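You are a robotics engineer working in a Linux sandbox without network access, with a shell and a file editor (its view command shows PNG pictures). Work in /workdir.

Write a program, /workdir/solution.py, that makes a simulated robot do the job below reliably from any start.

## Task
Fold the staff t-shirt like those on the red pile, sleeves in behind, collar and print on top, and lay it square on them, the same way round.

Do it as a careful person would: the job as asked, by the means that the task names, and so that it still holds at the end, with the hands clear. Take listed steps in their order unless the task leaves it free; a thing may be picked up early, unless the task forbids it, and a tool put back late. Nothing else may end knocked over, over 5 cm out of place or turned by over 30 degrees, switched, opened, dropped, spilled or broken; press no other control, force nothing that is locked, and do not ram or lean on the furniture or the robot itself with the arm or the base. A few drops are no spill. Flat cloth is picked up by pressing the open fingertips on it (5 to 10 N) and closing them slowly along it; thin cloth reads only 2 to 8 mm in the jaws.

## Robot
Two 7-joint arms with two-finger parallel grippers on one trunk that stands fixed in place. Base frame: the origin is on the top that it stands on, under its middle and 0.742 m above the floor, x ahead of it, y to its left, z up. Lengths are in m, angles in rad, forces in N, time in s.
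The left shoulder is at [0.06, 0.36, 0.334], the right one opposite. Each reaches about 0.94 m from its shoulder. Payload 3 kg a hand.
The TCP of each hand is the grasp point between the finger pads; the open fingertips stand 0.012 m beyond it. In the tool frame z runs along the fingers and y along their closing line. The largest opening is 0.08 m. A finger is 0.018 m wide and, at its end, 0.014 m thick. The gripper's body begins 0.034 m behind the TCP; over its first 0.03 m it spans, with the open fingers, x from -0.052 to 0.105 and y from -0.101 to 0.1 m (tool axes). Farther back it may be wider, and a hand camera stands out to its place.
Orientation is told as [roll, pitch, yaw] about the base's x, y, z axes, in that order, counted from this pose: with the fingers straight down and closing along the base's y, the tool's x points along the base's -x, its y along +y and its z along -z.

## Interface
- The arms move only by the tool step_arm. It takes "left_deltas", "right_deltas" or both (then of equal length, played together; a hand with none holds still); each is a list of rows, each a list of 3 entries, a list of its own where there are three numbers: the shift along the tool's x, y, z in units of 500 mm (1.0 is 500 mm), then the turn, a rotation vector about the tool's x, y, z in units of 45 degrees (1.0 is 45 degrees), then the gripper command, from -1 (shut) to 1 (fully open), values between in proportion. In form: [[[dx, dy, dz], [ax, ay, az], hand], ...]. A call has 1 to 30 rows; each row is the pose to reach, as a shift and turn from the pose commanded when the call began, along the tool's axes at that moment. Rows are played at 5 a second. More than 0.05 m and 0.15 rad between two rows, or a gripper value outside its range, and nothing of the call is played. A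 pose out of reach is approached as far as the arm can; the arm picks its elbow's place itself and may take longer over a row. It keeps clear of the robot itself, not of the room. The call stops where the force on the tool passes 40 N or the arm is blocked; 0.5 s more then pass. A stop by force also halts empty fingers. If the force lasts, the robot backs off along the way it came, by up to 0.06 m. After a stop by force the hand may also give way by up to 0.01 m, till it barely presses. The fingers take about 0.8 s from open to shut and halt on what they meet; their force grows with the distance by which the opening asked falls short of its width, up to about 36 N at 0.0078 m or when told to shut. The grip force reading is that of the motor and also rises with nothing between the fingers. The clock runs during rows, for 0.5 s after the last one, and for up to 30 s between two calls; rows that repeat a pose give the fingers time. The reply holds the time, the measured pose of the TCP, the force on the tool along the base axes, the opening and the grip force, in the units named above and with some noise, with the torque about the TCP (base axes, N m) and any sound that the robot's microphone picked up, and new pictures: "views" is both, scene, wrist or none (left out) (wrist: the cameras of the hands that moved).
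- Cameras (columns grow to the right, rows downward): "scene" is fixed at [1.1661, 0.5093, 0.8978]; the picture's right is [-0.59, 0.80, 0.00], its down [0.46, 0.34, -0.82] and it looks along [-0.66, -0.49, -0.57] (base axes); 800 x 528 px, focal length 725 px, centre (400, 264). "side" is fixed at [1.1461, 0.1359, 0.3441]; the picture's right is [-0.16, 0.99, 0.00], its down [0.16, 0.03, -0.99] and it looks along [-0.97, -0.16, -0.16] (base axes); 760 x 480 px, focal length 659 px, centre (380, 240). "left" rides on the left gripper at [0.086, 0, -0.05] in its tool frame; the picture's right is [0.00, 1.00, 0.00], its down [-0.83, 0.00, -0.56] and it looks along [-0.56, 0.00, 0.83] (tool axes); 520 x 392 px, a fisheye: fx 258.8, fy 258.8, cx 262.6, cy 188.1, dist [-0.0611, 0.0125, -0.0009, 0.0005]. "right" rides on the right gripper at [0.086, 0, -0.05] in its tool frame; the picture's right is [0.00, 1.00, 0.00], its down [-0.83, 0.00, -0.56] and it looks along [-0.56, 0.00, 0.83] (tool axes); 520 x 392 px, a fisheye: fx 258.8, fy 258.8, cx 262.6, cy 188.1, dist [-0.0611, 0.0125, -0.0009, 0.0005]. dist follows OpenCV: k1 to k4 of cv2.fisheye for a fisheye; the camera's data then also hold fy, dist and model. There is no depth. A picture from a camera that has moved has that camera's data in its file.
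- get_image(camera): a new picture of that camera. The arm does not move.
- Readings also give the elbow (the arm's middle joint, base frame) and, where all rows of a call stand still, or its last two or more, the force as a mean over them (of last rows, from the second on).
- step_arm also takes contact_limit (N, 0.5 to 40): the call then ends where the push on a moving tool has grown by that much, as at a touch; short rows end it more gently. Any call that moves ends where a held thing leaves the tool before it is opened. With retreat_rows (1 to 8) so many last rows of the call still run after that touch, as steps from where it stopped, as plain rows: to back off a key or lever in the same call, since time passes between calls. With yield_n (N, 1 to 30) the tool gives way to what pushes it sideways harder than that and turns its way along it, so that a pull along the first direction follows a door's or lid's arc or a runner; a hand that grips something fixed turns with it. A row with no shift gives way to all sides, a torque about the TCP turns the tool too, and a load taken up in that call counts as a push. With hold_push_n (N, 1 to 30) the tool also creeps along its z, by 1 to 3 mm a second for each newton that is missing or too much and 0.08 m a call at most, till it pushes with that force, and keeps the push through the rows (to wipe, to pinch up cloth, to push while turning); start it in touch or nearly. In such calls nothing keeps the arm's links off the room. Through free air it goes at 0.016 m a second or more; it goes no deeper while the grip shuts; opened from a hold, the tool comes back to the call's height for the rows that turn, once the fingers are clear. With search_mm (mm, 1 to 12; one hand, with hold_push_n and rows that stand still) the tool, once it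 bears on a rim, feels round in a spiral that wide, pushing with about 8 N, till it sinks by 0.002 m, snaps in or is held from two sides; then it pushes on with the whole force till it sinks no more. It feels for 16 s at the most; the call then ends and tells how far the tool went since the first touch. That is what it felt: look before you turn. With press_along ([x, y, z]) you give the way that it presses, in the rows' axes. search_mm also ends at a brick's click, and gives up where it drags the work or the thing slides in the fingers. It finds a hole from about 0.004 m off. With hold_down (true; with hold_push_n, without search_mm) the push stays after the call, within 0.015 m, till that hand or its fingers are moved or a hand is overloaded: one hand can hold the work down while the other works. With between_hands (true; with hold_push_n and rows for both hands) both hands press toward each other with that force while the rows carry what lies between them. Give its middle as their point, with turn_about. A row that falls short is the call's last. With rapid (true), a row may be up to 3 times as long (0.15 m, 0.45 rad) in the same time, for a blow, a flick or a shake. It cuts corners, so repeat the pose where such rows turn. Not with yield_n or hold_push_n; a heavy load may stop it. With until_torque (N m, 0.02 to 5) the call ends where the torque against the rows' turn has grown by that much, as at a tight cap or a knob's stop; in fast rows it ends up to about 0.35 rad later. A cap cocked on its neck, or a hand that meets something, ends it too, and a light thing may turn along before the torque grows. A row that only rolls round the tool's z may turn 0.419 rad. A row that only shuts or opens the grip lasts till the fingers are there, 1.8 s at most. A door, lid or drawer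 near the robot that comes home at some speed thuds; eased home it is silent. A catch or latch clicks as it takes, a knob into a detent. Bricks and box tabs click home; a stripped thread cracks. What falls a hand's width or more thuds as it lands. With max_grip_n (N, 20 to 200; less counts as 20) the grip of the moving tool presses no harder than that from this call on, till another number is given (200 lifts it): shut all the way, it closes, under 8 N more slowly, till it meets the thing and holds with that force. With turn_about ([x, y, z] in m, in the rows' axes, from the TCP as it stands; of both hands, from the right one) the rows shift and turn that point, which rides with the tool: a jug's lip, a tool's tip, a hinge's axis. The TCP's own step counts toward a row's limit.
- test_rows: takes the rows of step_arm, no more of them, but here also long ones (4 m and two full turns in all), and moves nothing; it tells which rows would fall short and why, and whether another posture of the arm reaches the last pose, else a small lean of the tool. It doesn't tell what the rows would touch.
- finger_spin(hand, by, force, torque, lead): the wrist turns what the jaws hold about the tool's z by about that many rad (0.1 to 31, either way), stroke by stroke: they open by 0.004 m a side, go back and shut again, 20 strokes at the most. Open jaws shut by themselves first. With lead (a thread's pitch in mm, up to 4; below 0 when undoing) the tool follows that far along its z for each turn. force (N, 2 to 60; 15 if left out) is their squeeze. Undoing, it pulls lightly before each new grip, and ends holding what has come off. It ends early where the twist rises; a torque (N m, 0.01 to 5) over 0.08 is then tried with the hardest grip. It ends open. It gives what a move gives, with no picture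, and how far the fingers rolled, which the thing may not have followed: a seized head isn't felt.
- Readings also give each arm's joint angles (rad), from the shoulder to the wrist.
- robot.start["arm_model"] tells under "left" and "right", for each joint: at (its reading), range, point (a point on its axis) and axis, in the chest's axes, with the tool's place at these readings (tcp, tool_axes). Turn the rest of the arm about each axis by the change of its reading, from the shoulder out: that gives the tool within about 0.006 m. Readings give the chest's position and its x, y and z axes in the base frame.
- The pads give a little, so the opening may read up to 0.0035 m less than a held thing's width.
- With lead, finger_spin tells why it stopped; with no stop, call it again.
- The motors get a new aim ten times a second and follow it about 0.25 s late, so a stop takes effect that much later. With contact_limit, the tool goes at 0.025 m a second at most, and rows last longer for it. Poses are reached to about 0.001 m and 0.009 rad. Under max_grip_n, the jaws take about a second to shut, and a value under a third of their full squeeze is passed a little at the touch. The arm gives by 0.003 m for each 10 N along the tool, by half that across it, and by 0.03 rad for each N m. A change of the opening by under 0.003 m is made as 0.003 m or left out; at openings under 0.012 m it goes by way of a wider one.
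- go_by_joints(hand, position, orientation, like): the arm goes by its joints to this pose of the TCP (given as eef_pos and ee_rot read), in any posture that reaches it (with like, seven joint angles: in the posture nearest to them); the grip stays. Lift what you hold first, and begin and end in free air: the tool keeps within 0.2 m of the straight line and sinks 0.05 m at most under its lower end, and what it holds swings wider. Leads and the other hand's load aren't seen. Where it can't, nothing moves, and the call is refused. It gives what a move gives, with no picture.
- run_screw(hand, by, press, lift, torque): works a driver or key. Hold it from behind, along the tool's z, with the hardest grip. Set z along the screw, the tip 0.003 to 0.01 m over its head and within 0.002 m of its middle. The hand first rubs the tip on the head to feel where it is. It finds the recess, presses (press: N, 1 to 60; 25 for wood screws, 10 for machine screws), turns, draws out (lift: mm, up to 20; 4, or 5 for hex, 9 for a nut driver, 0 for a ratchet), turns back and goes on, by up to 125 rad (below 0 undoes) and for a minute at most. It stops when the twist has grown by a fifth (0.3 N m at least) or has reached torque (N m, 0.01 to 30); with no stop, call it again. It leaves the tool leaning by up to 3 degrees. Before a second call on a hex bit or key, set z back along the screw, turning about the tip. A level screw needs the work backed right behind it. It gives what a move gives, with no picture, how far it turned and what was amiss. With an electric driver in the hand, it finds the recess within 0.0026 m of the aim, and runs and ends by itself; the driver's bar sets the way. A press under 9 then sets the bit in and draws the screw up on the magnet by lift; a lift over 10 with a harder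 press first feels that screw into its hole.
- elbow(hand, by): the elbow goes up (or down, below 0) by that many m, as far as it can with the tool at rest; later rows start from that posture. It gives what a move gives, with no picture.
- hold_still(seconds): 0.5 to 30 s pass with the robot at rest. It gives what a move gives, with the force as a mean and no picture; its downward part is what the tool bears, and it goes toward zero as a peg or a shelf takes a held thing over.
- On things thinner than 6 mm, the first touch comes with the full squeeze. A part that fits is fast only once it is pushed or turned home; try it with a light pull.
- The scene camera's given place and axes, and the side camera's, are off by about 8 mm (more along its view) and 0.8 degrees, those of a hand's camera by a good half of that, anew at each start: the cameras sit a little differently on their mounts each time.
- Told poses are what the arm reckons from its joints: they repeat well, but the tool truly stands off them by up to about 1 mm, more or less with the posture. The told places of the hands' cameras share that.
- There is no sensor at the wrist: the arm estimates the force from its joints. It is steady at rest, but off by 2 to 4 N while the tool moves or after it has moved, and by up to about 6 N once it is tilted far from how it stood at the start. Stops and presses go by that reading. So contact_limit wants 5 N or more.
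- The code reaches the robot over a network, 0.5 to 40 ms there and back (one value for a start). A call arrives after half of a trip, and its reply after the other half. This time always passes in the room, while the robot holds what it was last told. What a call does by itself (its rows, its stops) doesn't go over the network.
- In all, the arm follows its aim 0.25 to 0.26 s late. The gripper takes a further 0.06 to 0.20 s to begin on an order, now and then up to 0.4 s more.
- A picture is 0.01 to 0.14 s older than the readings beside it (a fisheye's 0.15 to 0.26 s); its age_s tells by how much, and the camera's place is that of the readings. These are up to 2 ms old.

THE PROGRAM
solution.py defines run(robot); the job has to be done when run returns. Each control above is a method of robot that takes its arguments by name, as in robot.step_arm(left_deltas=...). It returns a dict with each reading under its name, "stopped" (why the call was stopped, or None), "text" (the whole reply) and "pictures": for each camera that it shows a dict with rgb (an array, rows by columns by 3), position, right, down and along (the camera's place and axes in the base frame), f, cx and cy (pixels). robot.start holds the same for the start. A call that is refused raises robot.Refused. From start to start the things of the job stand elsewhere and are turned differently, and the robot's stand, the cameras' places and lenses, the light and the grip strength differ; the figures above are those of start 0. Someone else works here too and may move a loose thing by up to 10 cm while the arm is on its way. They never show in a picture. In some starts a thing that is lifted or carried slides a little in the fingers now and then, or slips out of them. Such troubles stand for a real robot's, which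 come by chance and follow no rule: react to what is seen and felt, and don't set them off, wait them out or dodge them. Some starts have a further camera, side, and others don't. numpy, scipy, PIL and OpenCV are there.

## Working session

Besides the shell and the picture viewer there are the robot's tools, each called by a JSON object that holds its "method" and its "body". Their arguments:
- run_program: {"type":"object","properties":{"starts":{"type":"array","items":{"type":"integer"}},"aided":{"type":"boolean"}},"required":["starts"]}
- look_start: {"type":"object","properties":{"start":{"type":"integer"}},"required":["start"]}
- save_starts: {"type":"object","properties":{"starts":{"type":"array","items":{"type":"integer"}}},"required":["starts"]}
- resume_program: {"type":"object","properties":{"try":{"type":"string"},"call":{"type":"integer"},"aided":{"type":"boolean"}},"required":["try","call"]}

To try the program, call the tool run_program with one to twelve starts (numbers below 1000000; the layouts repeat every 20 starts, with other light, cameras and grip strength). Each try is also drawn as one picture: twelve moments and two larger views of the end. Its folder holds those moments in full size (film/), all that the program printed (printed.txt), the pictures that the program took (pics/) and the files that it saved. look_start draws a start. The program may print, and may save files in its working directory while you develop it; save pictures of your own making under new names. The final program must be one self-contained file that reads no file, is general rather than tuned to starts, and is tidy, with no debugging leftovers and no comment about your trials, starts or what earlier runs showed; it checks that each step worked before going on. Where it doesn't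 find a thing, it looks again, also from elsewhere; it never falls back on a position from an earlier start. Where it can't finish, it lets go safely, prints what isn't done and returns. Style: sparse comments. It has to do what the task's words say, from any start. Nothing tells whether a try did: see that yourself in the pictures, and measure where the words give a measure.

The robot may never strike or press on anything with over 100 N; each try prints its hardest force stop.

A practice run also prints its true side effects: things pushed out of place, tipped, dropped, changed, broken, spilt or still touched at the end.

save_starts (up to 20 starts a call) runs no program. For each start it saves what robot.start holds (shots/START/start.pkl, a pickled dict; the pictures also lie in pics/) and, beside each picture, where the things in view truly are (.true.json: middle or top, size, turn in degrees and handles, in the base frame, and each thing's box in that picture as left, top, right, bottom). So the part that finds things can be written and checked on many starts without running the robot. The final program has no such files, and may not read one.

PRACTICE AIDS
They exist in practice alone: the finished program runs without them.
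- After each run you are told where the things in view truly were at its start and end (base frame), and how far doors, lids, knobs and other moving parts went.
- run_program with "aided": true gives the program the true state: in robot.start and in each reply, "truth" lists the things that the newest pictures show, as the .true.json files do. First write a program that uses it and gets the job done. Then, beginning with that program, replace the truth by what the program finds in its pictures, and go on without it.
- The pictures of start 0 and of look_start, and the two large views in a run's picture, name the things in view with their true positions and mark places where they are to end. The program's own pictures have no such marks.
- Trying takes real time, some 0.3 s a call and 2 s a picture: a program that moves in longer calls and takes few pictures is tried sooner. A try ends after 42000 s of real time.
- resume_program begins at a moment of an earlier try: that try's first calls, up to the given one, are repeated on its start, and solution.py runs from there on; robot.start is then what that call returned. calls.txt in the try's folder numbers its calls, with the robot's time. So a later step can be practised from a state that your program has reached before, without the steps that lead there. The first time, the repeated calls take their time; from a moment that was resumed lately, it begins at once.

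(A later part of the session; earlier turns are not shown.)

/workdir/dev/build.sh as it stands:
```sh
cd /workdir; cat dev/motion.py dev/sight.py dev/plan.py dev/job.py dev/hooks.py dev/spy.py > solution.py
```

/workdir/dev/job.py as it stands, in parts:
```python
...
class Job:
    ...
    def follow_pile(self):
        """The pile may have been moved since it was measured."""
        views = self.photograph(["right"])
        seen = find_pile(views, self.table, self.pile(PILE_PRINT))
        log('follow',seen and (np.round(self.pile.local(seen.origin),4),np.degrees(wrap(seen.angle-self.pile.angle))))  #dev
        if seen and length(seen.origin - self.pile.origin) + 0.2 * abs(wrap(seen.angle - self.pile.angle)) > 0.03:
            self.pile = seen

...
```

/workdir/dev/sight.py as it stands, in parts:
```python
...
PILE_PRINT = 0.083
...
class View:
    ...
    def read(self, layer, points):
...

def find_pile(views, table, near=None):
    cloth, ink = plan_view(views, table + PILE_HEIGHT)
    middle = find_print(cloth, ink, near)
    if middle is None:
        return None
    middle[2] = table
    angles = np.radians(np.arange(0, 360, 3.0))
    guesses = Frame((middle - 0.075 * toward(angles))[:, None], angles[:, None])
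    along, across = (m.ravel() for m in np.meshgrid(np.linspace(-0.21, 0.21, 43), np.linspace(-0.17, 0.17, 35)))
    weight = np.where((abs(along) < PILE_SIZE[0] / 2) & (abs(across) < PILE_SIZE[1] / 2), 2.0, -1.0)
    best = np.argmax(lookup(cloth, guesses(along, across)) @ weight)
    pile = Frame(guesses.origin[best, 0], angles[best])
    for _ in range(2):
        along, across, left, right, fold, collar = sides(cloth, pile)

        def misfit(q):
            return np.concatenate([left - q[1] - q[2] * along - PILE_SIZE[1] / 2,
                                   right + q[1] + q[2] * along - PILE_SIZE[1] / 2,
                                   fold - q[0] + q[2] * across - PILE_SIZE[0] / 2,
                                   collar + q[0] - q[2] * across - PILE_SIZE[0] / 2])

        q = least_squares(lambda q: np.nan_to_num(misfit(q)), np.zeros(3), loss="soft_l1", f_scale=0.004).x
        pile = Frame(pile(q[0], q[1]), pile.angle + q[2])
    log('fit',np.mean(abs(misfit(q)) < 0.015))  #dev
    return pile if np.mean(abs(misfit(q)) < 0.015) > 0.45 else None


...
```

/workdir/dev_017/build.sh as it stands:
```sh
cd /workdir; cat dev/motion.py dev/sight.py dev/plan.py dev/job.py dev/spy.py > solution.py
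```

```bash
cd /workdir && cat dev/motion.py dev/plan.py
```

```text
import re
from contextlib import suppress

import cv2
import numpy as np
from scipy import ndimage
from scipy.optimize import least_squares
from scipy.spatial.transform import Rotation

HANDS = ("left", "right")
OTHER = {"left": "right", "right": "left"}
SIDE = {"left": 1.0, "right": -1.0}
SHOULDER = {h: np.array([0.06, 0.36 * SIDE[h], 0.334]) for h in HANDS}
UP = np.array([0.0, 0.0, 1.0])
LEVEL = np.array([1.0, 1.0, 0.0])
DOWNWARD = np.diag([-1.0, 1.0, -1.0])
CAMERA_AT = np.array([0.086, 0.0, -0.05])
CAMERA_AXES = np.array([[0, 1, 0], [-0.8268, 0, -0.5625], [-0.5625, 0, 0.8268]]).T
FAST = dict(rapid=True, step=0.07, swing=0.24)


class Setback(Exception):
    pass


def unit(v):
    v = np.asarray(v, float)
    return v / (np.linalg.norm(v, axis=-1, keepdims=True) + 1e-12)


def length(v):
    return np.linalg.norm(v, axis=-1)


def heading(v):
    return np.arctan2(v[1], v[0])


def toward(angle):
    return np.stack([np.cos(angle), np.sin(angle), np.zeros_like(angle, float)], -1)


def wrap(angle, period=2 * np.pi):
    return (angle + period / 2) % period - period / 2


def excess(x):
    return np.maximum(x, 0)


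def spin(rotvec):
    return Rotation.from_rotvec(rotvec).as_matrix()


def down(yaw):
    return spin(yaw * UP) @ DOWNWARD


def bearing(hand, p):
    return heading(p - SHOULDER[hand])


def wound(hand, p, yaw):
    """How far the wrist is turned from the middle of its range."""
    return wrap(yaw - bearing(hand, p) + 0.785 * SIDE[hand])


def easy_yaw(hand, p, yaw):
    return bearing(hand, p) - 0.785 * SIDE[hand] + wound(hand, p, yaw)


def yaw_and_tilt(turn):
    tilt = unit(np.cross(-UP, turn[:, 2])) * np.arccos(min(1, -turn[2, 2]))
    return heading(spin(-tilt) @ turn[:, 1]) - np.pi / 2, tilt


def camera_pose(place, target, right):
    along = unit(np.subtract(target, place))
    right = unit(right - along * np.dot(right, along))
    axes = np.stack([right, np.cross(along, right), along], 1)
    turn = Rotation.from_matrix(axes @ CAMERA_AXES.T).as_matrix()
    return place - turn @ CAMERA_AT, turn


class Arms:
    """Plays steps of the form {hand: (position, orientation, opening)}; None keeps a value."""

    def __init__(self, robot):
        self.robot = robot
        self.reading = robot.start
        self.aim = {h: (*self.measured(h), 0.08 if self.width(h) > 0.02 else 0.0) for h in HANDS}

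    def measured(self, hand):
        turn = Rotation.from_euler("xyz", self.reading[hand + "_ee_rot"]).as_matrix()
        return np.array(self.reading[hand + "_eef_pos"]), turn @ DOWNWARD

    def place(self, hand):
        return self.aim[hand][0]

    def width(self, hand):
        return self.reading[hand + "_gripper_width"]

    def track(self, steps, step, swing):
        now = {h: self.aim[h] for h in HANDS if any(h in s for s in steps)}
        track = {h: [] for h in now}
        for s in steps:
            goal, turns, count = {}, {}, s.get("rows", 1)
            for h, old in now.items():
                new = (*s.get(h, ()), None, None, None)
                goal[h] = tuple(o if n is None else n for o, n in zip(old, new))
                turns[h] = Rotation.from_matrix(old[1].T @ goal[h][1]).as_rotvec()
                need = max(length(goal[h][0] - old[0]) / s.get("step", step), length(turns[h]) / swing)
                count = max(count, int(np.ceil(need - 0.01)))
            for h, (p, turn, opening) in now.items():
                track[h] += [(p + f * (goal[h][0] - p), turn @ spin(f * turns[h]), goal[h][2])
                             for f in np.arange(1, count + 1) / count]
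            now = goal
        return track

    def rows(self, track):
        rows = {}
        for h, poses in track.items():
            p, turn, _ = self.aim[h]
            rows[h + "_deltas"] = [[(turn.T @ (q - p) / 0.5).tolist(),
                                    (Rotation.from_matrix(turn.T @ r).as_rotvec() * 4 / np.pi).tolist(),
                                    opening / 0.04 - 1] for q, r, opening in poses[:30]]
        return rows

    def move(self, *steps, step=0.04, swing=0.13, views=None, **options):
        """True if the hands arrive; rows that fall a little short on the way are passed over."""
        misses = 0
        while steps:
            track = self.track(steps, step, swing)
            steps = [dict(zip(track, poses)) for poses in zip(*track.values())]
            shown = {"views": views} if views and len(steps) <= 30 else {}
            self.reading = self.robot.step_arm(**self.rows(track), **options, **shown)
            short = re.search(r"out of reach\D*(\d+)", self.reading["text"])
            played = min(int(short[1]) if short else 30, len(steps))
            reached, steps = steps[played - 1], steps[played:]
            for h, pose in reached.items():
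                moved = short or self.reading["stopped"] or "hold_push_n" in options
                self.aim[h] = (*self.measured(h), pose[2]) if moved else pose
            misses += bool(short)
            if self.reading["stopped"] or misses > 6:
                return False
            if short and any(length(self.place(h) - p) > (0.08 if steps else 0.03) for h, (p, _, _) in reached.items()):
                return False
            if short and steps and misses == 1:
                self.raise_elbows(HANDS)
        return True

    def raise_elbows(self, hands):
        for h in hands:
            p, turn, opening = self.aim[h]
            outward = unit(np.cross(UP, p - 0.207 * turn[:, 2] - SHOULDER[h]))
            if opening == 0.08 and abs(self.reading[h + "_joint angles"][2]) > 1.3:
                way = bearing(h, p)
                roll = SIDE[h] * (easy_yaw(h, p, yaw_and_tilt(turn)[0]) - way)
                with suppress(self.robot.Refused):
                    self.reading = self.robot.go_by_joints(
                        hand=h, position=p.tolist(), like=[-SIDE[h] * way, 0, 0, 2, 0, 1.4, roll],
                        orientation=Rotation.from_matrix(turn @ DOWNWARD).as_euler("xyz").tolist())
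            elif abs((self.reading[h + "_elbow"] - SHOULDER[h]) @ outward) > 0.11:
                with suppress(self.robot.Refused):
                    self.reading = self.robot.elbow(hand=h, by=0.2)


VAR={}  #dev
CREASE = 0.143
SHOULDER_GRIP = 0.195
SHOULDER_DROP = 0.057


def awkward(hand, p, mast=0.21):
    """How hard it is for a hand to work above a point: too near or far, or by the mast or the other arm."""
    p, own = p * LEVEL, SHOULDER[hand] * LEVEL
    reach, across = length(p - own), length(p - SHOULDER[OTHER[hand]] * LEVEL)
    past = own + unit(p - own) * np.clip(-unit(p - own) @ own, 0, reach)[..., None]
    return (0.5 * excess(0.30 - reach) + 3 * excess(0.23 - reach) + 3 * excess(reach - 0.74)
            + 3 * excess(mast - length(p)) + 3 * excess(0.14 - length(past))
            + 0.3 * excess(0.31 - across) + 3 * excess(0.25 - across))


def kept_clear(hand, p):
    for centre, room in ((0, 0.2), (SHOULDER[hand], 0.26), (SHOULDER[OTHER[hand]], 0.31)):
        away = (p - centre) * LEVEL
        p = p + unit(away) * excess(room - length(away))
    return p


def blocked(p):
    return excess(0.075 - length(p * LEVEL)) + sum(excess(0.11 - length((p - s) * LEVEL)) for s in SHOULDER.values())


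def overhang(brink, p):
    over = np.maximum(brink.local(p)[0], -0.1 - brink.local(p)[1])
    return excess(over + 0.015) + 0.03 * excess(over + 0.1) + blocked(p)


def overlap(pile, p):
    return excess(0.02 - pile_gap(pile, p)) + 0.03 * excess(0.08 - pile_gap(pile, p))


def best_site(cost, degrees, height):
    x, y, angle = (m.ravel() for m in np.meshgrid(np.arange(0.08, 0.62, 0.01), np.arange(-0.28, 0.385, 0.01),
                                                  np.radians(np.arange(*degrees, 5.0))))
    sites = Frame(np.stack([x, y, np.full_like(x, height)], -1), angle)
    costs = cost(sites)
    return Frame(sites.origin[costs.argmin()], angle[costs.argmin()])


def halving_site(pile, brink):
    """Where the neck of the halved shirt is to lie; its right side may rest on the pile."""
    def cost(site):
        total = awkward("right", site(0.06, CREASE)) + awkward("left", site(0.31, CREASE))
        total += sum(awkward(h, site(along, SIDE[h] * SHOULDER_GRIP)) for h in HANDS for along in (0.055, 0.35))
        total += sum(overhang(brink, site(0, across)) + 0.5 * overlap(pile, site(0, across)) for across in (0, 0.08))
        for across, on_table, off_pile in ((-0.23, 0.3, 0.1), (-0.12, 1, 0.2), (0.04, 2, 1), (0.14, 3, 3), (0.23, 1, 1)):
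            for p in (site(along, across) for along in (0.04, 0.19, 0.345)):
                total += on_table * overhang(brink, p) + off_pile * overlap(pile, p)
        return total

    return best_site(cost, (-10, 71), pile.origin[2])


def spreading_site(pile, brink):
    """Where the neck is to land, and the way of the sweep."""
    def cost(site):
        total = awkward("left", site(0.11, 0.17)) + awkward("right", site(-0.015, -0.2)) + awkward("right", site(0.3, -0.33))
        total += 2 * excess(0.095 - pile_gap(pile, site(-0.025, -0.2))) + 0.5 * overhang(brink, site(0.44, -0.42))
        total += sum(0.5 * awkward("left", site(*p), mast=0.165) for p in ((-0.11, 0.2), (-0.03, 0.215), (0.17, 0.25)))
        total += sum(blocked(site(-0.14, across)) for across in np.linspace(-0.4, 0.1, 11))
        for p in ((-0.03, -0.23), (-0.05, -0.06), (0, 0.09), (0.135, 0.195)):
            total += 3 * overhang(brink, site(*p)) + 2 * overlap(pile, site(*p))
        for p in ((0.17, 0.27), (0.21, 0.1), (0.25, -0.05), (0.28, -0.2)):
            total += 0.4 * overhang(brink, site(*p))
        return total + 0.1 * overlap(pile, site(0.06, -0.3))

    return best_site(cost, (-15, 21), pile.origin[2])


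LIMB_RADII = np.array([0.04, 0.04, 0.04, 0.03, 0.06, 0.065, 0.055, 0.085, 0.07, 0.07, 0.08, 0.07])
PALM = np.array([(x, s * y, z) for s in (1, -1) for x, y, z in (
    (-0.052, 0.02, -0.042), (0.105, 0.02, -0.034), (0.025, 0.1, -0.034), (-0.025, 0.1, -0.034), (-0.025, 0.06, -0.034))])
TILTS = 0.1 * np.array([(x, y, 0) for x in range(-16, 17) for y in range(-16, 17) if np.hypot(x, y) <= 16])
SWAY = 0.25 * length(TILTS[:, None] - TILTS) ** 2


def limbs(hand, p, turn):
    """Spheres along an arm with its elbow up, and the distance from its shoulder to its wrist."""
    x, y, z = np.moveaxis(turn, -1, 0)
    shoulder = SHOULDER[hand]
    back = shoulder - (p - 0.207 * z)
    wrist = p - 0.207 * z + 0.088 * unit(back - z * np.sum(back * z, -1, keepdims=True))
    span, way = length(wrist - shoulder), unit(wrist - shoulder)
    cos = np.clip((span ** 2 - 0.0475) / (0.654 * span), -1, 1)[..., None]
    elbow = shoulder + 0.327 * (cos * way + np.sqrt(1 - cos ** 2) * unit(UP - way * way[..., 2:]))
    spheres = [p - 0.065 * z + s * y for s in (-0.07, 0, 0.07)] + [p - 0.06 * z + 0.086 * x]
    spheres += [p - s * z for s in (0.14, 0.207, 0.25)] + [wrist + s * (elbow - wrist) for s in (0, 0.33, 0.66, 1)]
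    return np.stack(spheres + [(elbow + shoulder) / 2], -2), span


def strain(hand, p, turns, pile, other=None):
    spheres, span = limbs(hand, p, turns)
    cost = 0.4 * excess(0.3 - span) + excess(0.25 - span) + 3 * excess(0.22 - span) + excess(span - 0.68) + 3 * excess(span - 0.71)
    cost += excess(LIMB_RADII + 0.05 - length(spheres * LEVEL)).max(-1)
    for h, shoulder in SHOULDER.items():
        gap = spheres - shoulder
        gap[..., 2] = excess(gap[..., 2])
        cost += excess(LIMB_RADII + 0.11 - length(gap))[..., :7 if h == hand else None].max(-1)
    cost += excess(LIMB_RADII + 0.165 - length(spheres - SHOULDER[OTHER[hand]] * [1, 0.86, 1])).max(-1)
    palm = p + np.swapaxes(turns @ PALM.T, -1, -2)
    floor = pile.origin[2] + np.interp(pile_gap(pile, palm), [0.02, 0.04], [PILE_HEIGHT, 0]) if pile else 0
    cost += 5 * excess(floor + 0.018 - palm[..., 2]).max(-1)
    if other is not None:
        gaps = length(spheres[..., None, :] - limbs(OTHER[hand], *other[:2])[0])
        gap = (gaps - LIMB_RADII[:, None] - LIMB_RADII).min((-1, -2))
        cost += 0.5 * excess(0.085 - gap) + 2 * excess(0.065 - gap)
    return cost


def best_pair(options, pile, standing):
    """From {hand: (position, orientations, their costs)}, the orientations that suit both arms."""
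    chosen, poses = {}, {h: None if h in options else standing[h] for h in HANDS}
    for hand in list(options) * len(options):
        p, turns, cost = options[hand]
        chosen[hand] = np.argmin(cost + strain(hand, p, turns, pile, poses[OTHER[hand]]))
        poses[hand] = (p, turns[chosen[hand]])
    return chosen


def leaning_path(hand, path, others, pile):
    """Poses along a path of (position, yaw, tilt), leant smoothly so that the arm is strained least."""
    total, layers = 0.25 * length(TILTS) ** 2, []
    for (p, yaw, tilt), other, weight in zip(path, others, [1] * (len(path) - 1) + [3]):
        moves = total + SWAY
        turns = spin(TILTS + tilt) @ down(yaw)
        cost = 0.04 * length(TILTS) ** 2 + excess(length(TILTS + tilt) - 1.7) + strain(hand, p, turns, pile, other)
        total = (moves.min(1) if layers else total) + weight * cost
        layers.append((p, turns, moves.argmin(1)))
    poses, i = [], total.argmin()
    for p, turns, before in layers[::-1]:
        poses, i = [(p, turns[i])] + poses, before[i]
    return poses
```

```bash
cd /workdir && cat dev/hooks.py dev/spy.py dev/t_survey.py dev/fake.py dev/patch.py dev/fin.py dev/state.py
```

```text
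XS=[(.36,.183),(.405,.124),(.311,.008),(.412,.079),(.311,-.072),(.421,-.047),(.391,.128),(.398,-.067),(.376,.064),(.424,.104),(.314,.011),(.383,.114),(.333,.055),(.396,.184),(.352,.025),(.374,.199),(.303,.069),(.3,-.039),(.444,.007),(.495,.132)]  #dev
class Enough(Exception): pass
ATTEMPTS=2
def dev_setup(robot):
    order=[0,7,1,10,6,14,11,18,9,4,19,15]; k=0; n=None
    if robot.shirt:
        n=int(np.argmin(length(np.array(XS)-robot.shirt['centre'][:2]))); k=order.index(n) if n in order else 0
    VAR.clear(); VAR.update(t=(.002,.005)[k//2%2],lean=(.15,.35)[(k//2+k//4)%2],pat=n in(0,7,11,4))
    f={1:'sticks out',10:'sticks out',19:'sticks out',18:'sticks out'}.get(n)
    if f: VAR['force']=f
    log(n,VAR)
_halve=Job.halve
def halve(job,*a):
    if job.attempt: raise Enough
    return _halve(job,*a)
Job.halve=halve
def dev_after(job):
    if not VAR['pat']: return
    A=job.arms
    for q in((-.11,.115),(.14,.115),(.14,-.115),(-.11,-.115)):
        p=job.pile(*q,PILE_HEIGHT); h='right'
        if awkward(h,p)>.04: continue
        yaw=job.pile.angle+np.pi/2*(wound(h,p,job.pile.angle)<.5)
        job.go(*job.route({h:(p+.1*UP,yaw)},{h:(p+.06*UP,yaw)}),**FAST)
        A.move({h:(p+.005*UP,None,.05)},step=.005,contact_limit=5)
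        job.go({h:(p+.1*UP,)},{'rows':3},views='both'); log('pat',q,robot_top(job))
    job.look({"right": job.overhead("right", job.pile.origin, 0.5)})
def robot_top(job): t=job.arms.robot.shirt; return t and (t['top_z'],t['centre'][2])


import json as _json, time as _time, traceback as _tb
_LOG=open('log.txt','w')
def log(*a):
    print(*[np.round(x,4).tolist() if isinstance(x,(np.ndarray,float)) else x for x in a],file=_LOG,flush=True)
class Spy:
    def __init__(s,robot): s._r=robot; s.start=robot.start; s.Refused=robot.Refused; s.n=0; s.truth=robot.start.get('truth'); s.shirt=None; s.note(robot.start)
    def note(s,r):
        for t in r.get('truth') or []:
            if t['name']=='staff t-shirt': s.shirt=t; log('   truth',t)
    def __getattr__(s,name):
        def call(**k):
            t0=_time.time(); s.n+=1
            try: r=getattr(s._r,name)(**k)
            except s.Refused as e: log('#',s.n,name,'REFUSED',e); raise
            for c,v in (r.get('pictures') or {}).items():
                cv2.imwrite(f'c{s.n:03d}_{c}.png',v['rgb'][...,::-1])
                _json.dump({k:(x.tolist() if isinstance(x,np.ndarray) else x) for k,x in v.items() if k!='rgb'},open(f'c{s.n:03d}_{c}.json','w'))
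            extra=[l for l in r['text'].split('\n') if not l.startswith(('left_','right_','chest','time_s','left joints allow','right joints allow','stops so far','stopped in'))]
            fn=[f.name for f in _tb.extract_stack() if f.filename==__file__ and f.name not in('call','move','run','test','fits','go')][-2:]
            if 'left_eef_pos' in r and name!='test_rows':
                log('#',s.n,'/'.join(fn),'t',r['time_s'],*[f"{h[0]}{np.round(r[h+'_eef_pos'],3).tolist()} w{r[h+'_gripper_width']}" for h in HANDS if h+'_deltas' in k or k.get('hand')==h],list(r.get('pictures') or '') or '',r['stopped'] or '',extra or '')
                log('   state',*[(r[h+'_joint angles'],r[h+'_force']) for h in HANDS],'real',round(_time.time()-t0,1))
            else: log('#',s.n,'/'.join(fn),name,extra)
            s.note(r)
            return r
        return call
_run=run
def run(robot):
    try: _run(Spy(robot))
    except Exception: log(_tb.format_exc()); print('EXC')
import sys,glob,time; sys.path.insert(0,'dev')
from vis import *
log=lambda *a:print(round(a[1],2),end=' ')
exec(open('dev/motion.py').read()+open('dev/sight.py').read())
ims=[];out={}
for s in range(20):
    d=glob.glob(f'runs/00[89]_start{s}')[0]
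    cs=[load(f'{d}/c001_{h}') for h in HANDS]; t0=time.time(); vs=[View(c) for c in cs]
    T=json.load(open(f'shots/{s}/pics/000_scene.true.json'))['things']; zt=T[1]['foot_top_z'][0]-0.02
    pile=find_pile(vs,-0.005); ok=0; br=find_brink(vs,pile); m=loose_cloth(vs,pile); tp=tips(m)
    p1=pile
    e=lambda p:(np.round(np.array(Frame(T[1]['centre'],np.radians(T[1]['yaw']-90)).local(p.origin))*1000),round(np.degrees(wrap(p.angle))+90-T[1]['yaw'],1))
    print(s,round(ok,2),*e(pile),*e(p1),'brink',round(np.degrees(wrap(br.angle)),1),round(br.origin@br.a,3),'tip',np.round(tp[0][0]-T[0]['own_corners'][2],3)[:2],'over',round(br.local(tp[0][0])[0],3))
    out[s]=(pile.origin,pile.angle,br.origin,br.angle,tp[0])
    im=top(cs[0],-0.1,1.0,-0.7,0.9,0.004)[0]; px=lambda p:(int((0.9-p[1])/.004),int((1.0-p[0])/.004))
    for t in np.arange(-0.2,1,0.05): cv2.circle(im,px(br(0,t)),1,(0,255,0),-1)
    cv2.polylines(im,[np.array([px(pile(a*.172,b*.135)) for a,b in((1,1),(1,-1),(-1,-1),(-1,1))])],True,(0,255,255)); cv2.circle(im,px(tp[0][0]),3,(0,0,255),-1); cv2.line(im,px(tp[0][0]),px(tp[0][0]+0.06*tp[0][1]),(0,0,255))
    cv2.putText(im,str(s),(5,20),0,0.7,(0,255,0),2); ims.append(im)
cv2.imwrite('v/a.jpg',grid(ims,5)[...,::-1],[1,90]); pickle.dump(out,open('dev/layouts.pkl','wb'))
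# kinematic dry run with a rough IK: catches exceptions, over-long rows, joint limits
import sys,pickle,json,os,glob,numpy as np,cv2
sys.path.insert(0,'/workdir/dev'); import vis
from scipy.spatial.transform import Rotation as Rot
from scipy.optimize import least_squares
R0=np.diag([-1.,1,-1])
def rod(a,t):
    K=np.array([[0,-a[2],a[1]],[a[2],0,-a[0]],[-a[1],a[0],0]]); return np.eye(3)+np.sin(t)*K+(1-np.cos(t))*K@K
def fk(m,q):
    R=np.eye(3);t=np.zeros(3);A=[];P=[]
    for a,p,d in zip(m['axis'],m['point'],q-np.array(m['at'])):
        a=np.array(a)/np.linalg.norm(a);p=np.array(p)+[0,0,.334];A.append(R@a);P.append(R@p+t)
        r=rod(a,d); t=t+R@(p-r@p); R=R@r
    p=R@(np.array(m['tcp'])+[0,0,.334])+t;A=np.array(A);P=np.array(P)
    return p,R@np.array(m['tool_axes']).T,np.vstack([np.cross(A,p-P).T,A.T]),P
def ik(m,q,p,R):
    lo,hi=np.array(m['range']).T;lo[3]=.55;mid=(lo+hi)/2
    for i in range(25):
        a,b,J,_=fk(m,q);e=np.r_[p-a,Rot.from_matrix(R@b.T).as_rotvec()]
        u=(q-mid)/(hi-mid); W=np.diag(np.maximum(1-u**4,.01)); Ji=W@J.T@np.linalg.inv(J@W@J.T+2e-4*np.eye(6))
        dq=Ji@e+(np.eye(7)-Ji@J)@(-.05*u**5-.02*u*[0,0,1,0,0,0,0])*(i<8); q=np.clip(q+dq/max(1,abs(dq).max()/.2),lo,hi)
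        if i>8 and np.linalg.norm(e)<1e-3: break
    return q,np.linalg.norm(e[:3]),np.linalg.norm(e[3:])
class Fake:
    class Refused(Exception): pass
    def __init__(s,n):
        s.start=pickle.load(open(f'/workdir/shots/{n}/start.pkl','rb')); s.start['truth']=json.load(open(f'/workdir/shots/{n}/pics/000_scene.true.json'))['things']
        s.st=dict(s.start); s.st.pop('truth'); s.st['pictures']={}; s.n=0; s.q={h:np.array(s.start[h+'_joint angles']) for h in('left','right')}; s.z=s.start['truth'][1]['foot_top_z'][0]-.02
        s.src=[vis.load(glob.glob(f'/workdir/runs/00[89]_start{n}')[0]+'/c001_'+h) for h in('left','right')]
    def pose(s,h): return np.array(s.st[h+'_eef_pos']),Rot.from_euler('xyz',s.st[h+'_ee_rot']).as_matrix()@R0
    def pic(s,h):
        c=dict(s.start['pictures'][h]);p,R=s.pose(h);c['position']=p+R@solution.CAMERA_AT;c['right'],c['down'],c['along']=(R@solution.CAMERA_AXES).T
        v,u=np.indices((392,520));x,y=(u-c['cx'])/c['f'],(v-c['cy'])/c['fy'];td=np.hypot(x,y)+1e-9;t=td.copy()
        for i in range(6): t=td/np.polyval([*c['dist'][::-1],1],t*t)
        d=np.stack([np.sin(t)*x/td,np.sin(t)*y/td,np.cos(t)],-1)@np.array([c['right'],c['down'],c['along']])
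        P=c['position']+d*((c['position'][2]-.01)/np.maximum(-d[...,2],1e-3))[...,None];src=s.src[1];uv=vis.project(src,P).astype('f')
        c['rgb']=cv2.remap(src['rgb'],uv[...,0],uv[...,1],1);return c
    def step_arm(s,rapid=False,**k):
        s.n+=1; s.st['pictures']={}; s.st['stopped']=None
        for h in('left','right'):
            rows=k.get(h+'_deltas')
            if not rows: continue
            assert len(rows)<=30; json.dumps(rows)
            p,R=s.pose(h)
            d=np.array([[0,0,0]]+[r[0] for r in rows])*.5; w=Rot.from_rotvec(np.array([[0,0,0]]+[r[1] for r in rows])*np.pi/4)
            m=3 if rapid else 1
            assert np.linalg.norm(np.diff(d,axis=0),axis=1).max()<=.05*m and (w[:-1].inv()*w[1:]).magnitude().max()<=.15*m
            assert all(abs(r[2])<=1 for r in rows); bad=[]
            for i in range(1,len(d)):
                s.q[h],e,f=ik(s.start['arm_model'][h],s.q[h],p+R@d[i],R@w[i].as_matrix())
                if e>.005 or f>.03: bad.append((i,round(e,3),round(f,2),np.round(p+R@d[i],2).tolist(),np.round(s.q[h],1).tolist()))
            if bad: print('  IK',s.n,[f.name for f in __import__('traceback').extract_stack()][3:-4],h,len(bad),*map(str,max(bad,key=lambda b:b[1]+.1*b[2])))
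            e=p+R@d[-1]
            if k.get('contact_limit') or k.get('hold_push_n'): e[2]=s.z+.016; s.st['stopped']='touch' if k.get('contact_limit') else None
            s.st[h+'_eef_pos']=list(e); s.st[h+'_ee_rot']=list(Rot.from_matrix(R@w[-1].as_matrix()@R0).as_euler('xyz')); n=len(rows)
            s.st[h+'_gripper_width']=max(.005,(rows[-1][2]+1)*.04); s.st[h+'_joint angles']=np.round(s.q[h],2).tolist()
            if k.get('views') in('both','wrist'): s.st['pictures'][h]=s.pic(h)
        s.st['time_s']+=n*.2+.5
        return dict(s.st)
    def get_image(s,camera): s.n+=1; return dict(s.st,pictures={camera:s.pic(camera) if camera in s.q else s.start['pictures'][camera]})
    def hold_still(s,seconds): s.n+=1; return dict(s.st)
os.makedirs('/tmp/fk',exist_ok=True); os.chdir('/tmp/fk'); sys.path.insert(0,'/workdir')
import solution,time
if os.path.exists('/workdir/dev/patch.py'): exec(open('/workdir/dev/patch.py').read())
for n in sys.argv[1:]:
    t=time.time(); f=Fake(n); solution.run(f); print(n,round(f.st['time_s']),f.n,round(time.time()-t,1))
S=solution
S.lowest_corner=lambda v,a:np.array([.39,.02,.29])
S.find_collar=lambda m,e:(e,[e(-.016+np.arange(70)*.0025*.45,s*(.08+np.arange(70)*.0025*.89))*S.LEVEL for s in(1,-1)])
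def patched(name,**fake):
    o=getattr(S.Job,name)
    def f(s,*a):
        old={k:getattr(S,k) for k in fake}
        for k,v in fake.items(): setattr(S,k,(lambda v,n:lambda *a:v(n))(v,s.neck))
        try: return o(s,*a)
        finally:
            for k,v in old.items(): setattr(S,k,v)
    setattr(S.Job,name,f)
patched('take_crease',run_out=lambda n:np.array([.2]),rim_and_horns=lambda n:(np.array([n(-.016,.08)*S.LEVEL]),[0]),find_print=lambda n:n(.24)*S.LEVEL,loose_cloth=lambda n:1)
patched('look_at_collar',loose_cloth=lambda n:1)
patched('check_pile',find_print=lambda n:n(.24)*S.LEVEL,sides=lambda n:(0,0,*np.array([[.14],[.14],[.17],[.18]])))
Fake.elbow=lambda s,**k:dict(s.st)
Fake.go_by_joints=lambda s,**k:dict(s.st)
S.find_hem=lambda c,s:np.array([.04,.22])
# fin.py run half|end|hem [starts]: rectified views with the true pile box -> v/a.jpg
import sys,re,ast,glob; sys.path.insert(0,'dev')
from vis import *; from ortho import ortho; from pick import *
run,what=sys.argv[1:3]; ims=[]
for s in sys.argv[3:] or sorted((d.split('start')[1] for d in glob.glob(f'runs/{run}_start*')),key=int):
  try:
    d=f'runs/{run}_start{s}'; L=open(d+'/log.txt').read()
    P=[t for t in json.load(open(f'shots/{int(s)%20}/pics/000_scene.true.json'))['things'] if t['name'].startswith('folded')][0]
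    def photo(upto,at): 
        n=int(re.findall(r'# (\d+) look/photo',L[:upto])[-1]); return min(glob.glob(f'{d}/c{n:03d}_[lr]*.png'),key=lambda f:np.linalg.norm(load(f)['position'][:2]-np.array(at)[:2])+9*(abs(load(f)['position'][1])>.62))
    if what=='end': im=ortho(photo(None,P['centre']),P['centre'],np.radians(P['yaw']-90),.05,(.24,.2),box=[(.372,.286)])
    else:
        o,a=re.findall(r'\nhalve (\[.*?\]) (\S+)',L)[-1]; o=np.array(eval(o)); a=np.radians(float(a))
        if what=='half': o=np.array(eval(re.findall(r'\nhem \[.*?\] (\[.*?\])',L)[-1]))
        f=photo(L.rindex('\nhorn'),o) if what=='half' else pick(run,'halve',-1,'right',s)[0]
        im=ortho(f,o+.17*np.array([np.cos(a),np.sin(a),0]),a,.005,(.24,.32),box=[(.34,.286),(.34,.46)])
    cv2.putText(im,s,(5,25),0,.9,(0,255,0),2); ims.append(im)
  except Exception as e: print(s,repr(e))
cv2.imwrite('v/a.jpg',grid(ims,4 if what=='end' else 3)[...,::-1],[1,90])
# state.py: job state and views of a logged try
import sys,re,glob,numpy as np
sys.path.insert(0,'/workdir/dev')
from vis import load,grid
src=''.join(open(f'/workdir/dev/{n}.py').read() for n in ('motion','sight','plan'))
log=lambda *a:None
exec(src)
array=np.array
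def state(run,s):
    d=f'/workdir/runs/{run}_start{s}'; L=open(d+'/log.txt').read()
    t=re.findall(r'\ntrim (\{.*?\}) (.*)',L)[0]; trim=eval(t[0]); ps=eval('['+t[1].replace(') (','), (')+']')
    pile=Frame((ps[0][0]+ps[1][0])/2,heading(toward(np.radians(ps[0][1]))+toward(np.radians(ps[1][1]))))
    pile.origin[2]=eval(re.findall(r'\nspread (\[.*?\])',L)[0])[2]
    return d,L,trim,pile
def view(d,n,h,trim): return View(load(f'{d}/c{int(n):03d}_{h}.png'),trim[h])
def starts(run): return sorted((d.split('start')[1] for d in glob.glob(f'/workdir/runs/{run}_start*')),key=int)
```

```bash
cd /workdir && python3 - <<'E'
import re
s=open('dev/sight.py').read()
s=s.replace("def find_pile(views, table, near=None):\n","def find_pile(views, table, near=None, fit=0.2):\n    \"\"\"The pile's frame from its print and outline, if that share of the outline fits.\"\"\"\n")
s=s.replace("< 0.015) > 0.45 else None","< 0.015) > fit else None")
open('dev/sight.py','w').write(s)
s=open('dev/job.py').read()
s=s.replace("find_pile(views, self.table, self.pile(PILE_PRINT))","find_pile(views, self.table, self.pile(PILE_PRINT), 0.45)")
open('dev/job.py','w').write(s)
E
python3 dev/t_survey.py
```

```text
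1.0 0 0 [-0. -1.] 0.6 [-0. -1.] 0.6 brink 14.1 0.611 tip [0.006 0.017] over -0.082
0.98 1 0 [4. 4.] -0.9 [4. 4.] -0.9 brink 2.1 0.581 tip [-0.016 -0.012] over -0.314
0.62 2 0 [2. 8.] -3.2 [2. 8.] -3.2 brink 48.8 0.387 tip [-0.006 -0.022] over -0.323
1.0 3 0 [ 4. -4.] -1.1 [ 4. -4.] -1.1 brink 8.9 0.59 tip [-0.02  -0.021] over -0.32
0.79 4 0 [ 0. 13.] -2.0 [ 0. 13.] -2.0 brink 46.0 0.376 tip [-0.004  0.02 ] over -0.083
0.44 5 0 [-21.  -4.] -0.9 [-21.  -4.] -0.9 brink 43.1 0.446 tip [-0.004 -0.031] over -0.32
0.98 6 0 [ 0. -2.] -1.6 [ 0. -2.] -1.6 brink 12.9 0.588 tip [-0.004 -0.01 ] over -0.313
0.58 7 0 [-6. 17.] -3.2 [-6. 17.] -3.2 brink 46.8 0.445 tip [-0.008  0.016] over -0.09
1.0 8 0 [-0. -9.] -0.8 [-0. -9.] -0.8 brink 7.2 0.598 tip [0.013 0.008] over -0.076
0.96 9 0 [7. 0.] -0.9 [7. 0.] -0.9 brink -4.4 0.579 tip [-0.013 -0.015] over -0.304
0.63 10 0 [-4. 10.] -3.0 [-4. 10.] -3.0 brink 49.5 0.39 tip [ 0.001 -0.018] over -0.318
1.0 11 0 [ 7. -1.] -1.3 [ 7. -1.] -1.3 brink 14.2 0.616 tip [0.003 0.009] over -0.086
0.42 12 0 [-1. 22.] 1.3 [-1. 22.] 1.3 brink 54.8 0.404 tip [ 0.003 -0.028] over -0.315
0.98 13 0 [12. -1.] -0.4 [12. -1.] -0.4 brink 8.6 0.596 tip [-0.007 -0.017] over -0.312
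0.71 14 0 [10. 16.] -1.3 [10. 16.] -1.3 brink 42.7 0.453 tip [ 0.003 -0.026] over -0.319
1.0 15 0 [8. 6.] -0.7 [8. 6.] -0.7 brink 13.3 0.587 tip [-0.016 -0.013] over -0.321
0.62 16 0 [ 2. 20.] -0.8 [ 2. 20.] -0.8 brink 57.2 0.396 tip [-0.007 -0.024] over -0.324
0.75 17 0 [-1. 15.] -2.2 [-1. 15.] -2.2 brink 48.8 0.386 tip [-0.01   0.018] over -0.084
0.77 18 0 [-0. 12.] -1.6 [-0. 12.] -1.6 brink 31.4 0.551 tip [-0.012 -0.024] over -0.318
1.0 19 0 [13. -6.] -0.6 [13. -6.] -0.6 brink -1.6 0.669 tip [-0.018 -0.018] over -0.32
```

```bash
cd /workdir && sh dev/build.sh && python3 dev/fake.py 0 14 2>&1 | tail -8; rm -rf dev_022; cp -r dev dev_022
```

```text
0 166 70 14.8
14 133 57 13.5
```

{"method": "run_program", "body": {"starts": [20,27,21,30,26,34,31,38,29,24,39,35], "aided": true}}

```text
start 20: the program ran to its end; ended at 193 s after 68 calls; force stops 0; side effects: none; picture: runs/022_start20/film.png
truly, at the start (base frame, m): staff t-shirt middle [0.36, 0.183, 0.041], its own corners (two of the hem, then the upper outer ends) [[0.391, 0.094, 0.001], [0.339, 0.189, -0.002], [0.502, 0.135, 0.008], [0.319, 0.101, -0.002]], the middle of its top edge [0.365, 0.297, 0.002], 12% lying open; folded staff t-shirt middle [0.401, -0.142, 0.026], turned 107.0 degrees; folded staff t-shirt middle [0.405, -0.135, 0.007], turned 104.0 degrees
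truly, at the end (base frame, m): staff t-shirt middle [0.409, -0.134, 0.048], its own corners (two of the hem, then the upper outer ends) [[0.296, -0.174, 0.042], [0.301, -0.13, 0.044], [0.365, -0.202, 0.045], [0.317, -0.084, 0.037]], the middle of its top edge [0.234, -0.188, 0.038], 28% lying open; folded staff t-shirt middle [0.401, -0.142, 0.026], turned 107.0 degrees; folded staff t-shirt middle [0.405, -0.135, 0.007], turned 104.0 degrees

start 27: the program ran to its end; ended at 190 s after 68 calls; force stops 0; side effects: none; picture: runs/022_start27/film.png
truly, at the start (base frame, m): staff t-shirt middle [0.398, -0.067, 0.04], its own corners (two of the hem, then the upper outer ends) [[0.471, -0.126, 0.001], [0.377, -0.073, -0.002], [0.543, -0.031, 0.008], [0.406, -0.158, -0.003]], the middle of its top edge [0.341, 0.033, 0.001], 12% lying open
truly, at the end (base frame, m): staff t-shirt middle [0.585, -0.345, 0.046], its own corners (two of the hem, then the upper outer ends) [[0.533, -0.457, 0.037], [0.485, -0.438, 0.039], [0.603, -0.418, 0.045], [0.526, -0.384, 0.036]], the middle of its top edge [0.501, -0.509, 0.037], 30% lying open; folded staff t-shirt middle [0.58, -0.358, 0.026], turned 155.0 degrees; folded staff t-shirt middle [0.577, -0.35, 0.006], turned 152.0 degrees

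start 21: the program ran to its end; ended at 200 s after 73 calls; force stops 0; side effects: staff shirt on the floor; picture: runs/022_start21/film.png
truly, at the start (base frame, m): staff t-shirt middle [0.405, 0.124, 0.04], its own corners (two of the hem, then the upper outer ends) [[0.392, 0.218, 0.001], [0.424, 0.114, -0.002], [0.276, 0.2, 0.008], [0.462, 0.196, -0.003]], the middle of its top edge [0.377, 0.013, 0.001], 12% lying open; folded staff t-shirt middle [0.348, -0.192, 0.026], turned 82.0 degrees; folded staff t-shirt middle [0.355, -0.187, 0.006], turned 79.0 degrees
truly, at the end (base frame, m): staff t-shirt middle [0.628, 0.254, -0.718], its own corners (two of the hem, then the upper outer ends) [[0.811, 0.206, -0.736], [0.641, 0.377, -0.705], [0.647, 0.299, -0.694], [0.688, 0.411, -0.743]], the middle of its top edge [0.585, 0.303, -0.738], 18% lying open
Attempt 1: the halved shirt is not as long as the pile.
Attempt 2: the collar does not lie open.
Not done: the shirt does not lie neatly folded on the pile.

start 30: the program ran to its end; ended at 240 s after 89 calls; force stops 0; side effects: none; picture: runs/022_start30/film.png
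truly, at the start (base frame, m): staff t-shirt middle [0.314, 0.011, 0.036], its own corners (two of the hem, then the upper outer ends) [[0.237, 0.065, -0.003], [0.335, 0.018, -0.006], [0.172, -0.034, 0.004], [0.3, 0.101, -0.006]], the middle of its top edge [0.377, -0.085, -0.003], 12% lying open; folded staff t-shirt middle [0.54, -0.328, 0.022], turned 136.0 degrees; folded staff t-shirt middle [0.539, -0.32, 0.003], turned 134.0 degrees
truly, at the end (base frame, m): staff t-shirt middle [0.507, -0.045, 0.003], its own corners (two of the hem, then the upper outer ends) [[0.79, -0.323, -0.008], [0.492, -0.319, 0.038], [0.27, 0.138, -0.006], [0.365, -0.177, -0.006]], the middle of its top edge [0.381, 0.199, -0.006], 45% lying open
Attempt 1: FORCED the shirt sticks out over the pile.
Attempt 2: the collar does not lie open.
Not done: the shirt does not lie neatly folded on the pile.

start 26: the program ran to its end; ended at 170 s after 57 calls; force stops 0; side effects: none; picture: runs/022_start26/film.png
truly, at the start (base frame, m): staff t-shirt middle [0.366, 0.224, 0.037], its own corners (two of the hem, then the upper outer ends) [[0.333, 0.313, -0.002], [0.387, 0.219, -0.005], [0.223, 0.269, 0.005], [0.405, 0.307, -0.005]], the middle of its top edge [0.363, 0.11, -0.002], 12% lying open; folded staff t-shirt middle [0.355, -0.071, 0.023], turned 103.0 degrees; folded staff t-shirt middle [0.359, -0.064, 0.004], turned 100.0 degrees
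truly, at the end (base frame, m): staff t-shirt middle [0.373, -0.062, 0.047], its own corners (two of the hem, then the upper outer ends) [[0.27, -0.053, 0.035], [0.231, -0.01, 0.039], [0.295, -0.087, 0.047], [0.329, -0.023, 0.034]], the middle of its top edge [0.211, -0.126, 0.035], 29% lying open; folded staff t-shirt middle [0.355, -0.071, 0.023], turned 103.0 degrees; folded staff t-shirt middle [0.359, -0.064, 0.004], turned 100.0 degrees

start 34: the program ran to its end; ended at 172 s after 54 calls; force stops 0; side effects: none; picture: runs/022_start34/film.png
truly, at the start (base frame, m): staff t-shirt middle [0.352, 0.025, 0.039], its own corners (two of the hem, then the upper outer ends) [[0.282, 0.088, 0.0], [0.373, 0.03, -0.003], [0.205, -0.002, 0.007], [0.349, 0.116, -0.004]], the middle of its top edge [0.403, -0.078, 0.0], 12% lying open; folded staff t-shirt middle [0.531, -0.281, 0.024], turned 147.0 degrees; folded staff t-shirt middle [0.53, -0.273, 0.005], turned 144.0 degrees
truly, at the end (base frame, m): staff t-shirt middle [0.532, -0.271, 0.047], its own corners (two of the hem, then the upper outer ends) [[0.48, -0.401, 0.036], [0.447, -0.335, 0.039], [0.528, -0.341, 0.043], [0.447, -0.3, 0.035]], the middle of its top edge [0.436, -0.42, 0.036], 28% lying open; folded staff t-shirt middle [0.531, -0.281, 0.024], turned 147.0 degrees; folded staff t-shirt middle [0.529, -0.273, 0.005], turned 144.0 degrees

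start 31: the program ran to its end; ended at 198 s after 69 calls; force stops 0; side effects: none; picture: runs/022_start31/film.png
truly, at the start (base frame, m): staff t-shirt middle [0.383, 0.114, 0.039], its own corners (two of the hem, then the upper outer ends) [[0.414, 0.025, 0.0], [0.362, 0.12, -0.003], [0.525, 0.066, 0.007], [0.341, 0.033, -0.003]], the middle of its top edge [0.389, 0.229, 0.0], 12% lying open; folded staff t-shirt middle [0.383, -0.163, 0.025], turned 104.0 degrees; folded staff t-shirt middle [0.387, -0.156, 0.005], turned 102.0 degrees
truly, at the end (base frame, m): staff t-shirt middle [0.393, -0.16, 0.046], its own corners (two of the hem, then the upper outer ends) [[0.269, -0.212, 0.036], [0.28, -0.135, 0.048], [0.35, -0.202, 0.055], [0.305, -0.124, 0.036]], the middle of its top edge [0.221, -0.205, 0.037], 29% lying open; folded staff t-shirt middle [0.383, -0.163, 0.025], turned 104.0 degrees; folded staff t-shirt middle [0.387, -0.156, 0.005], turned 102.0 degrees

start 38: the program ran to its end; ended at 254 s after 90 calls; force stops 0; side effects: none; picture: runs/022_start38/film.png
truly, at the start (base frame, m): staff t-shirt middle [0.444, 0.007, 0.04], its own corners (two of the hem, then the upper outer ends) [[0.387, 0.083, 0.001], [0.466, 0.008, -0.002], [0.294, 0.009, 0.008], [0.459, 0.097, -0.002]], the middle of its top edge [0.474, -0.103, 0.001], 12% lying open; folded staff t-shirt middle [0.515, -0.31, 0.026], turned 128.0 degrees; folded staff t-shirt middle [0.516, -0.301, 0.007], turned 126.0 degrees
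truly, at the end (base frame, m): staff t-shirt middle [0.535, -0.049, 0.017], its own corners (two of the hem, then the upper outer ends) [[0.662, -0.391, 0.003], [0.43, -0.306, 0.042], [0.369, 0.134, 0.008], [0.385, -0.075, 0.0]], the middle of its top edge [0.535, 0.2, 0.011], 48% lying open
Attempt 1: FORCED the shirt sticks out over the pile.
Attempt 2: the collar does not lie open.
Not done: the shirt does not lie neatly folded on the pile.

start 29: the program ran to its end; ended at 187 s after 60 calls; force stops 0; side effects: none; picture: runs/022_start29/film.png
truly, at the start (base frame, m): staff t-shirt middle [0.424, 0.104, 0.038], its own corners (two of the hem, then the upper outer ends) [[0.421, 0.198, -0.001], [0.442, 0.092, -0.004], [0.303, 0.192, 0.006], [0.488, 0.169, -0.004]], the middle of its top edge [0.384, -0.004, -0.001], 12% lying open; folded staff t-shirt middle [0.355, -0.214, 0.024], turned 81.0 degrees; folded staff t-shirt middle [0.361, -0.209, 0.004], turned 79.0 degrees
truly, at the end (base frame, m): staff t-shirt middle [0.363, -0.213, 0.047], its own corners (two of the hem, then the upper outer ends) [[0.252, -0.201, 0.044], [0.284, -0.159, 0.047], [0.309, -0.25, 0.048], [0.317, -0.163, 0.035]], the middle of its top edge [0.209, -0.188, 0.036], 28% lying open; folded staff t-shirt middle [0.355, -0.214, 0.024], turned 81.0 degrees; folded staff t-shirt middle [0.361, -0.209, 0.004], turned 79.0 degrees

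start 24: the program ran to its end; ended at 275 s after 93 calls; force stops 0; side effects: none; picture: runs/022_start24/film.png
truly, at the start (base frame, m): staff t-shirt middle [0.311, -0.072, 0.038], its own corners (two of the hem, then the upper outer ends) [[0.378, -0.138, -0.001], [0.29, -0.076, -0.004], [0.459, -0.052, 0.006], [0.31, -0.163, -0.005]], the middle of its top edge [0.265, 0.033, -0.001], 12% lying open; folded staff t-shirt middle [0.505, -0.331, 0.023], turned 145.0 degrees; folded staff t-shirt middle [0.503, -0.323, 0.004], turned 142.0 degrees
truly, at the end (base frame, m): staff t-shirt middle [0.461, -0.072, -0.002], its own corners (two of the hem, then the upper outer ends) [[0.703, -0.318, 0.021], [0.547, -0.071, -0.004], [0.451, 0.146, -0.203], [0.219, -0.264, -0.004]], the middle of its top edge [0.291, 0.075, -0.004], 48% lying open
Attempt 1: the shirt sticks out over the pile.
Attempt 2: the collar does not lie open.
Not done: the shirt does not lie neatly folded on the pile.

start 39: the program ran to its end; ended at 140 s after 51 calls; force stops 0; side effects: none; picture: runs/022_start39/film.png
truly, at the start (base frame, m): staff t-shirt middle [0.495, 0.132, 0.038], its own corners (two of the hem, then the upper outer ends) [[0.491, 0.227, -0.001], [0.514, 0.12, -0.004], [0.373, 0.218, 0.006], [0.558, 0.199, -0.005]], the middle of its top edge [0.458, 0.024, -0.001], 12% lying open; folded staff t-shirt middle [0.357, -0.151, 0.024], turned 90.0 degrees; folded staff t-shirt middle [0.362, -0.145, 0.004], turned 88.0 degrees
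truly, at the end (base frame, m): staff t-shirt middle [0.476, 0.143, 0.015], its own corners (two of the hem, then the upper outer ends) [[0.347, 0.009, -0.004], [0.55, 0.403, 0.004], [0.428, 0.372, -0.005], [0.372, -0.054, 0.034]], the middle of its top edge [0.352, 0.116, -0.004], 43% lying open
Attempt 1: the chest does not lie flat.
Attempt 2: the shirt is not in the fingers.
Not done: the shirt does not lie neatly folded on the pile.

start 35: the program ran to its end; ended at 168 s after 59 calls; force stops 0; side effects: none; picture: runs/022_start35/film.png
truly, at the start (base frame, m): staff t-shirt middle [0.374, 0.199, 0.043], its own corners (two of the hem, then the upper outer ends) [[0.345, 0.288, 0.004], [0.395, 0.192, 0.001], [0.233, 0.248, 0.011], [0.417, 0.28, 0.001]], the middle of its top edge [0.368, 0.085, 0.004], 12% lying open
truly, at the end (base frame, m): staff t-shirt middle [0.331, -0.137, 0.052], its own corners (two of the hem, then the upper outer ends) [[0.223, -0.197, 0.04], [0.211, -0.146, 0.048], [0.291, -0.172, 0.058], [0.236, -0.132, 0.04]], the middle of its top edge [0.161, -0.204, 0.041], 29% lying open; folded staff t-shirt middle [0.329, -0.141, 0.029], turned 117.0 degrees; folded staff t-shirt middle [0.331, -0.133, 0.009], turned 115.0 degrees
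```

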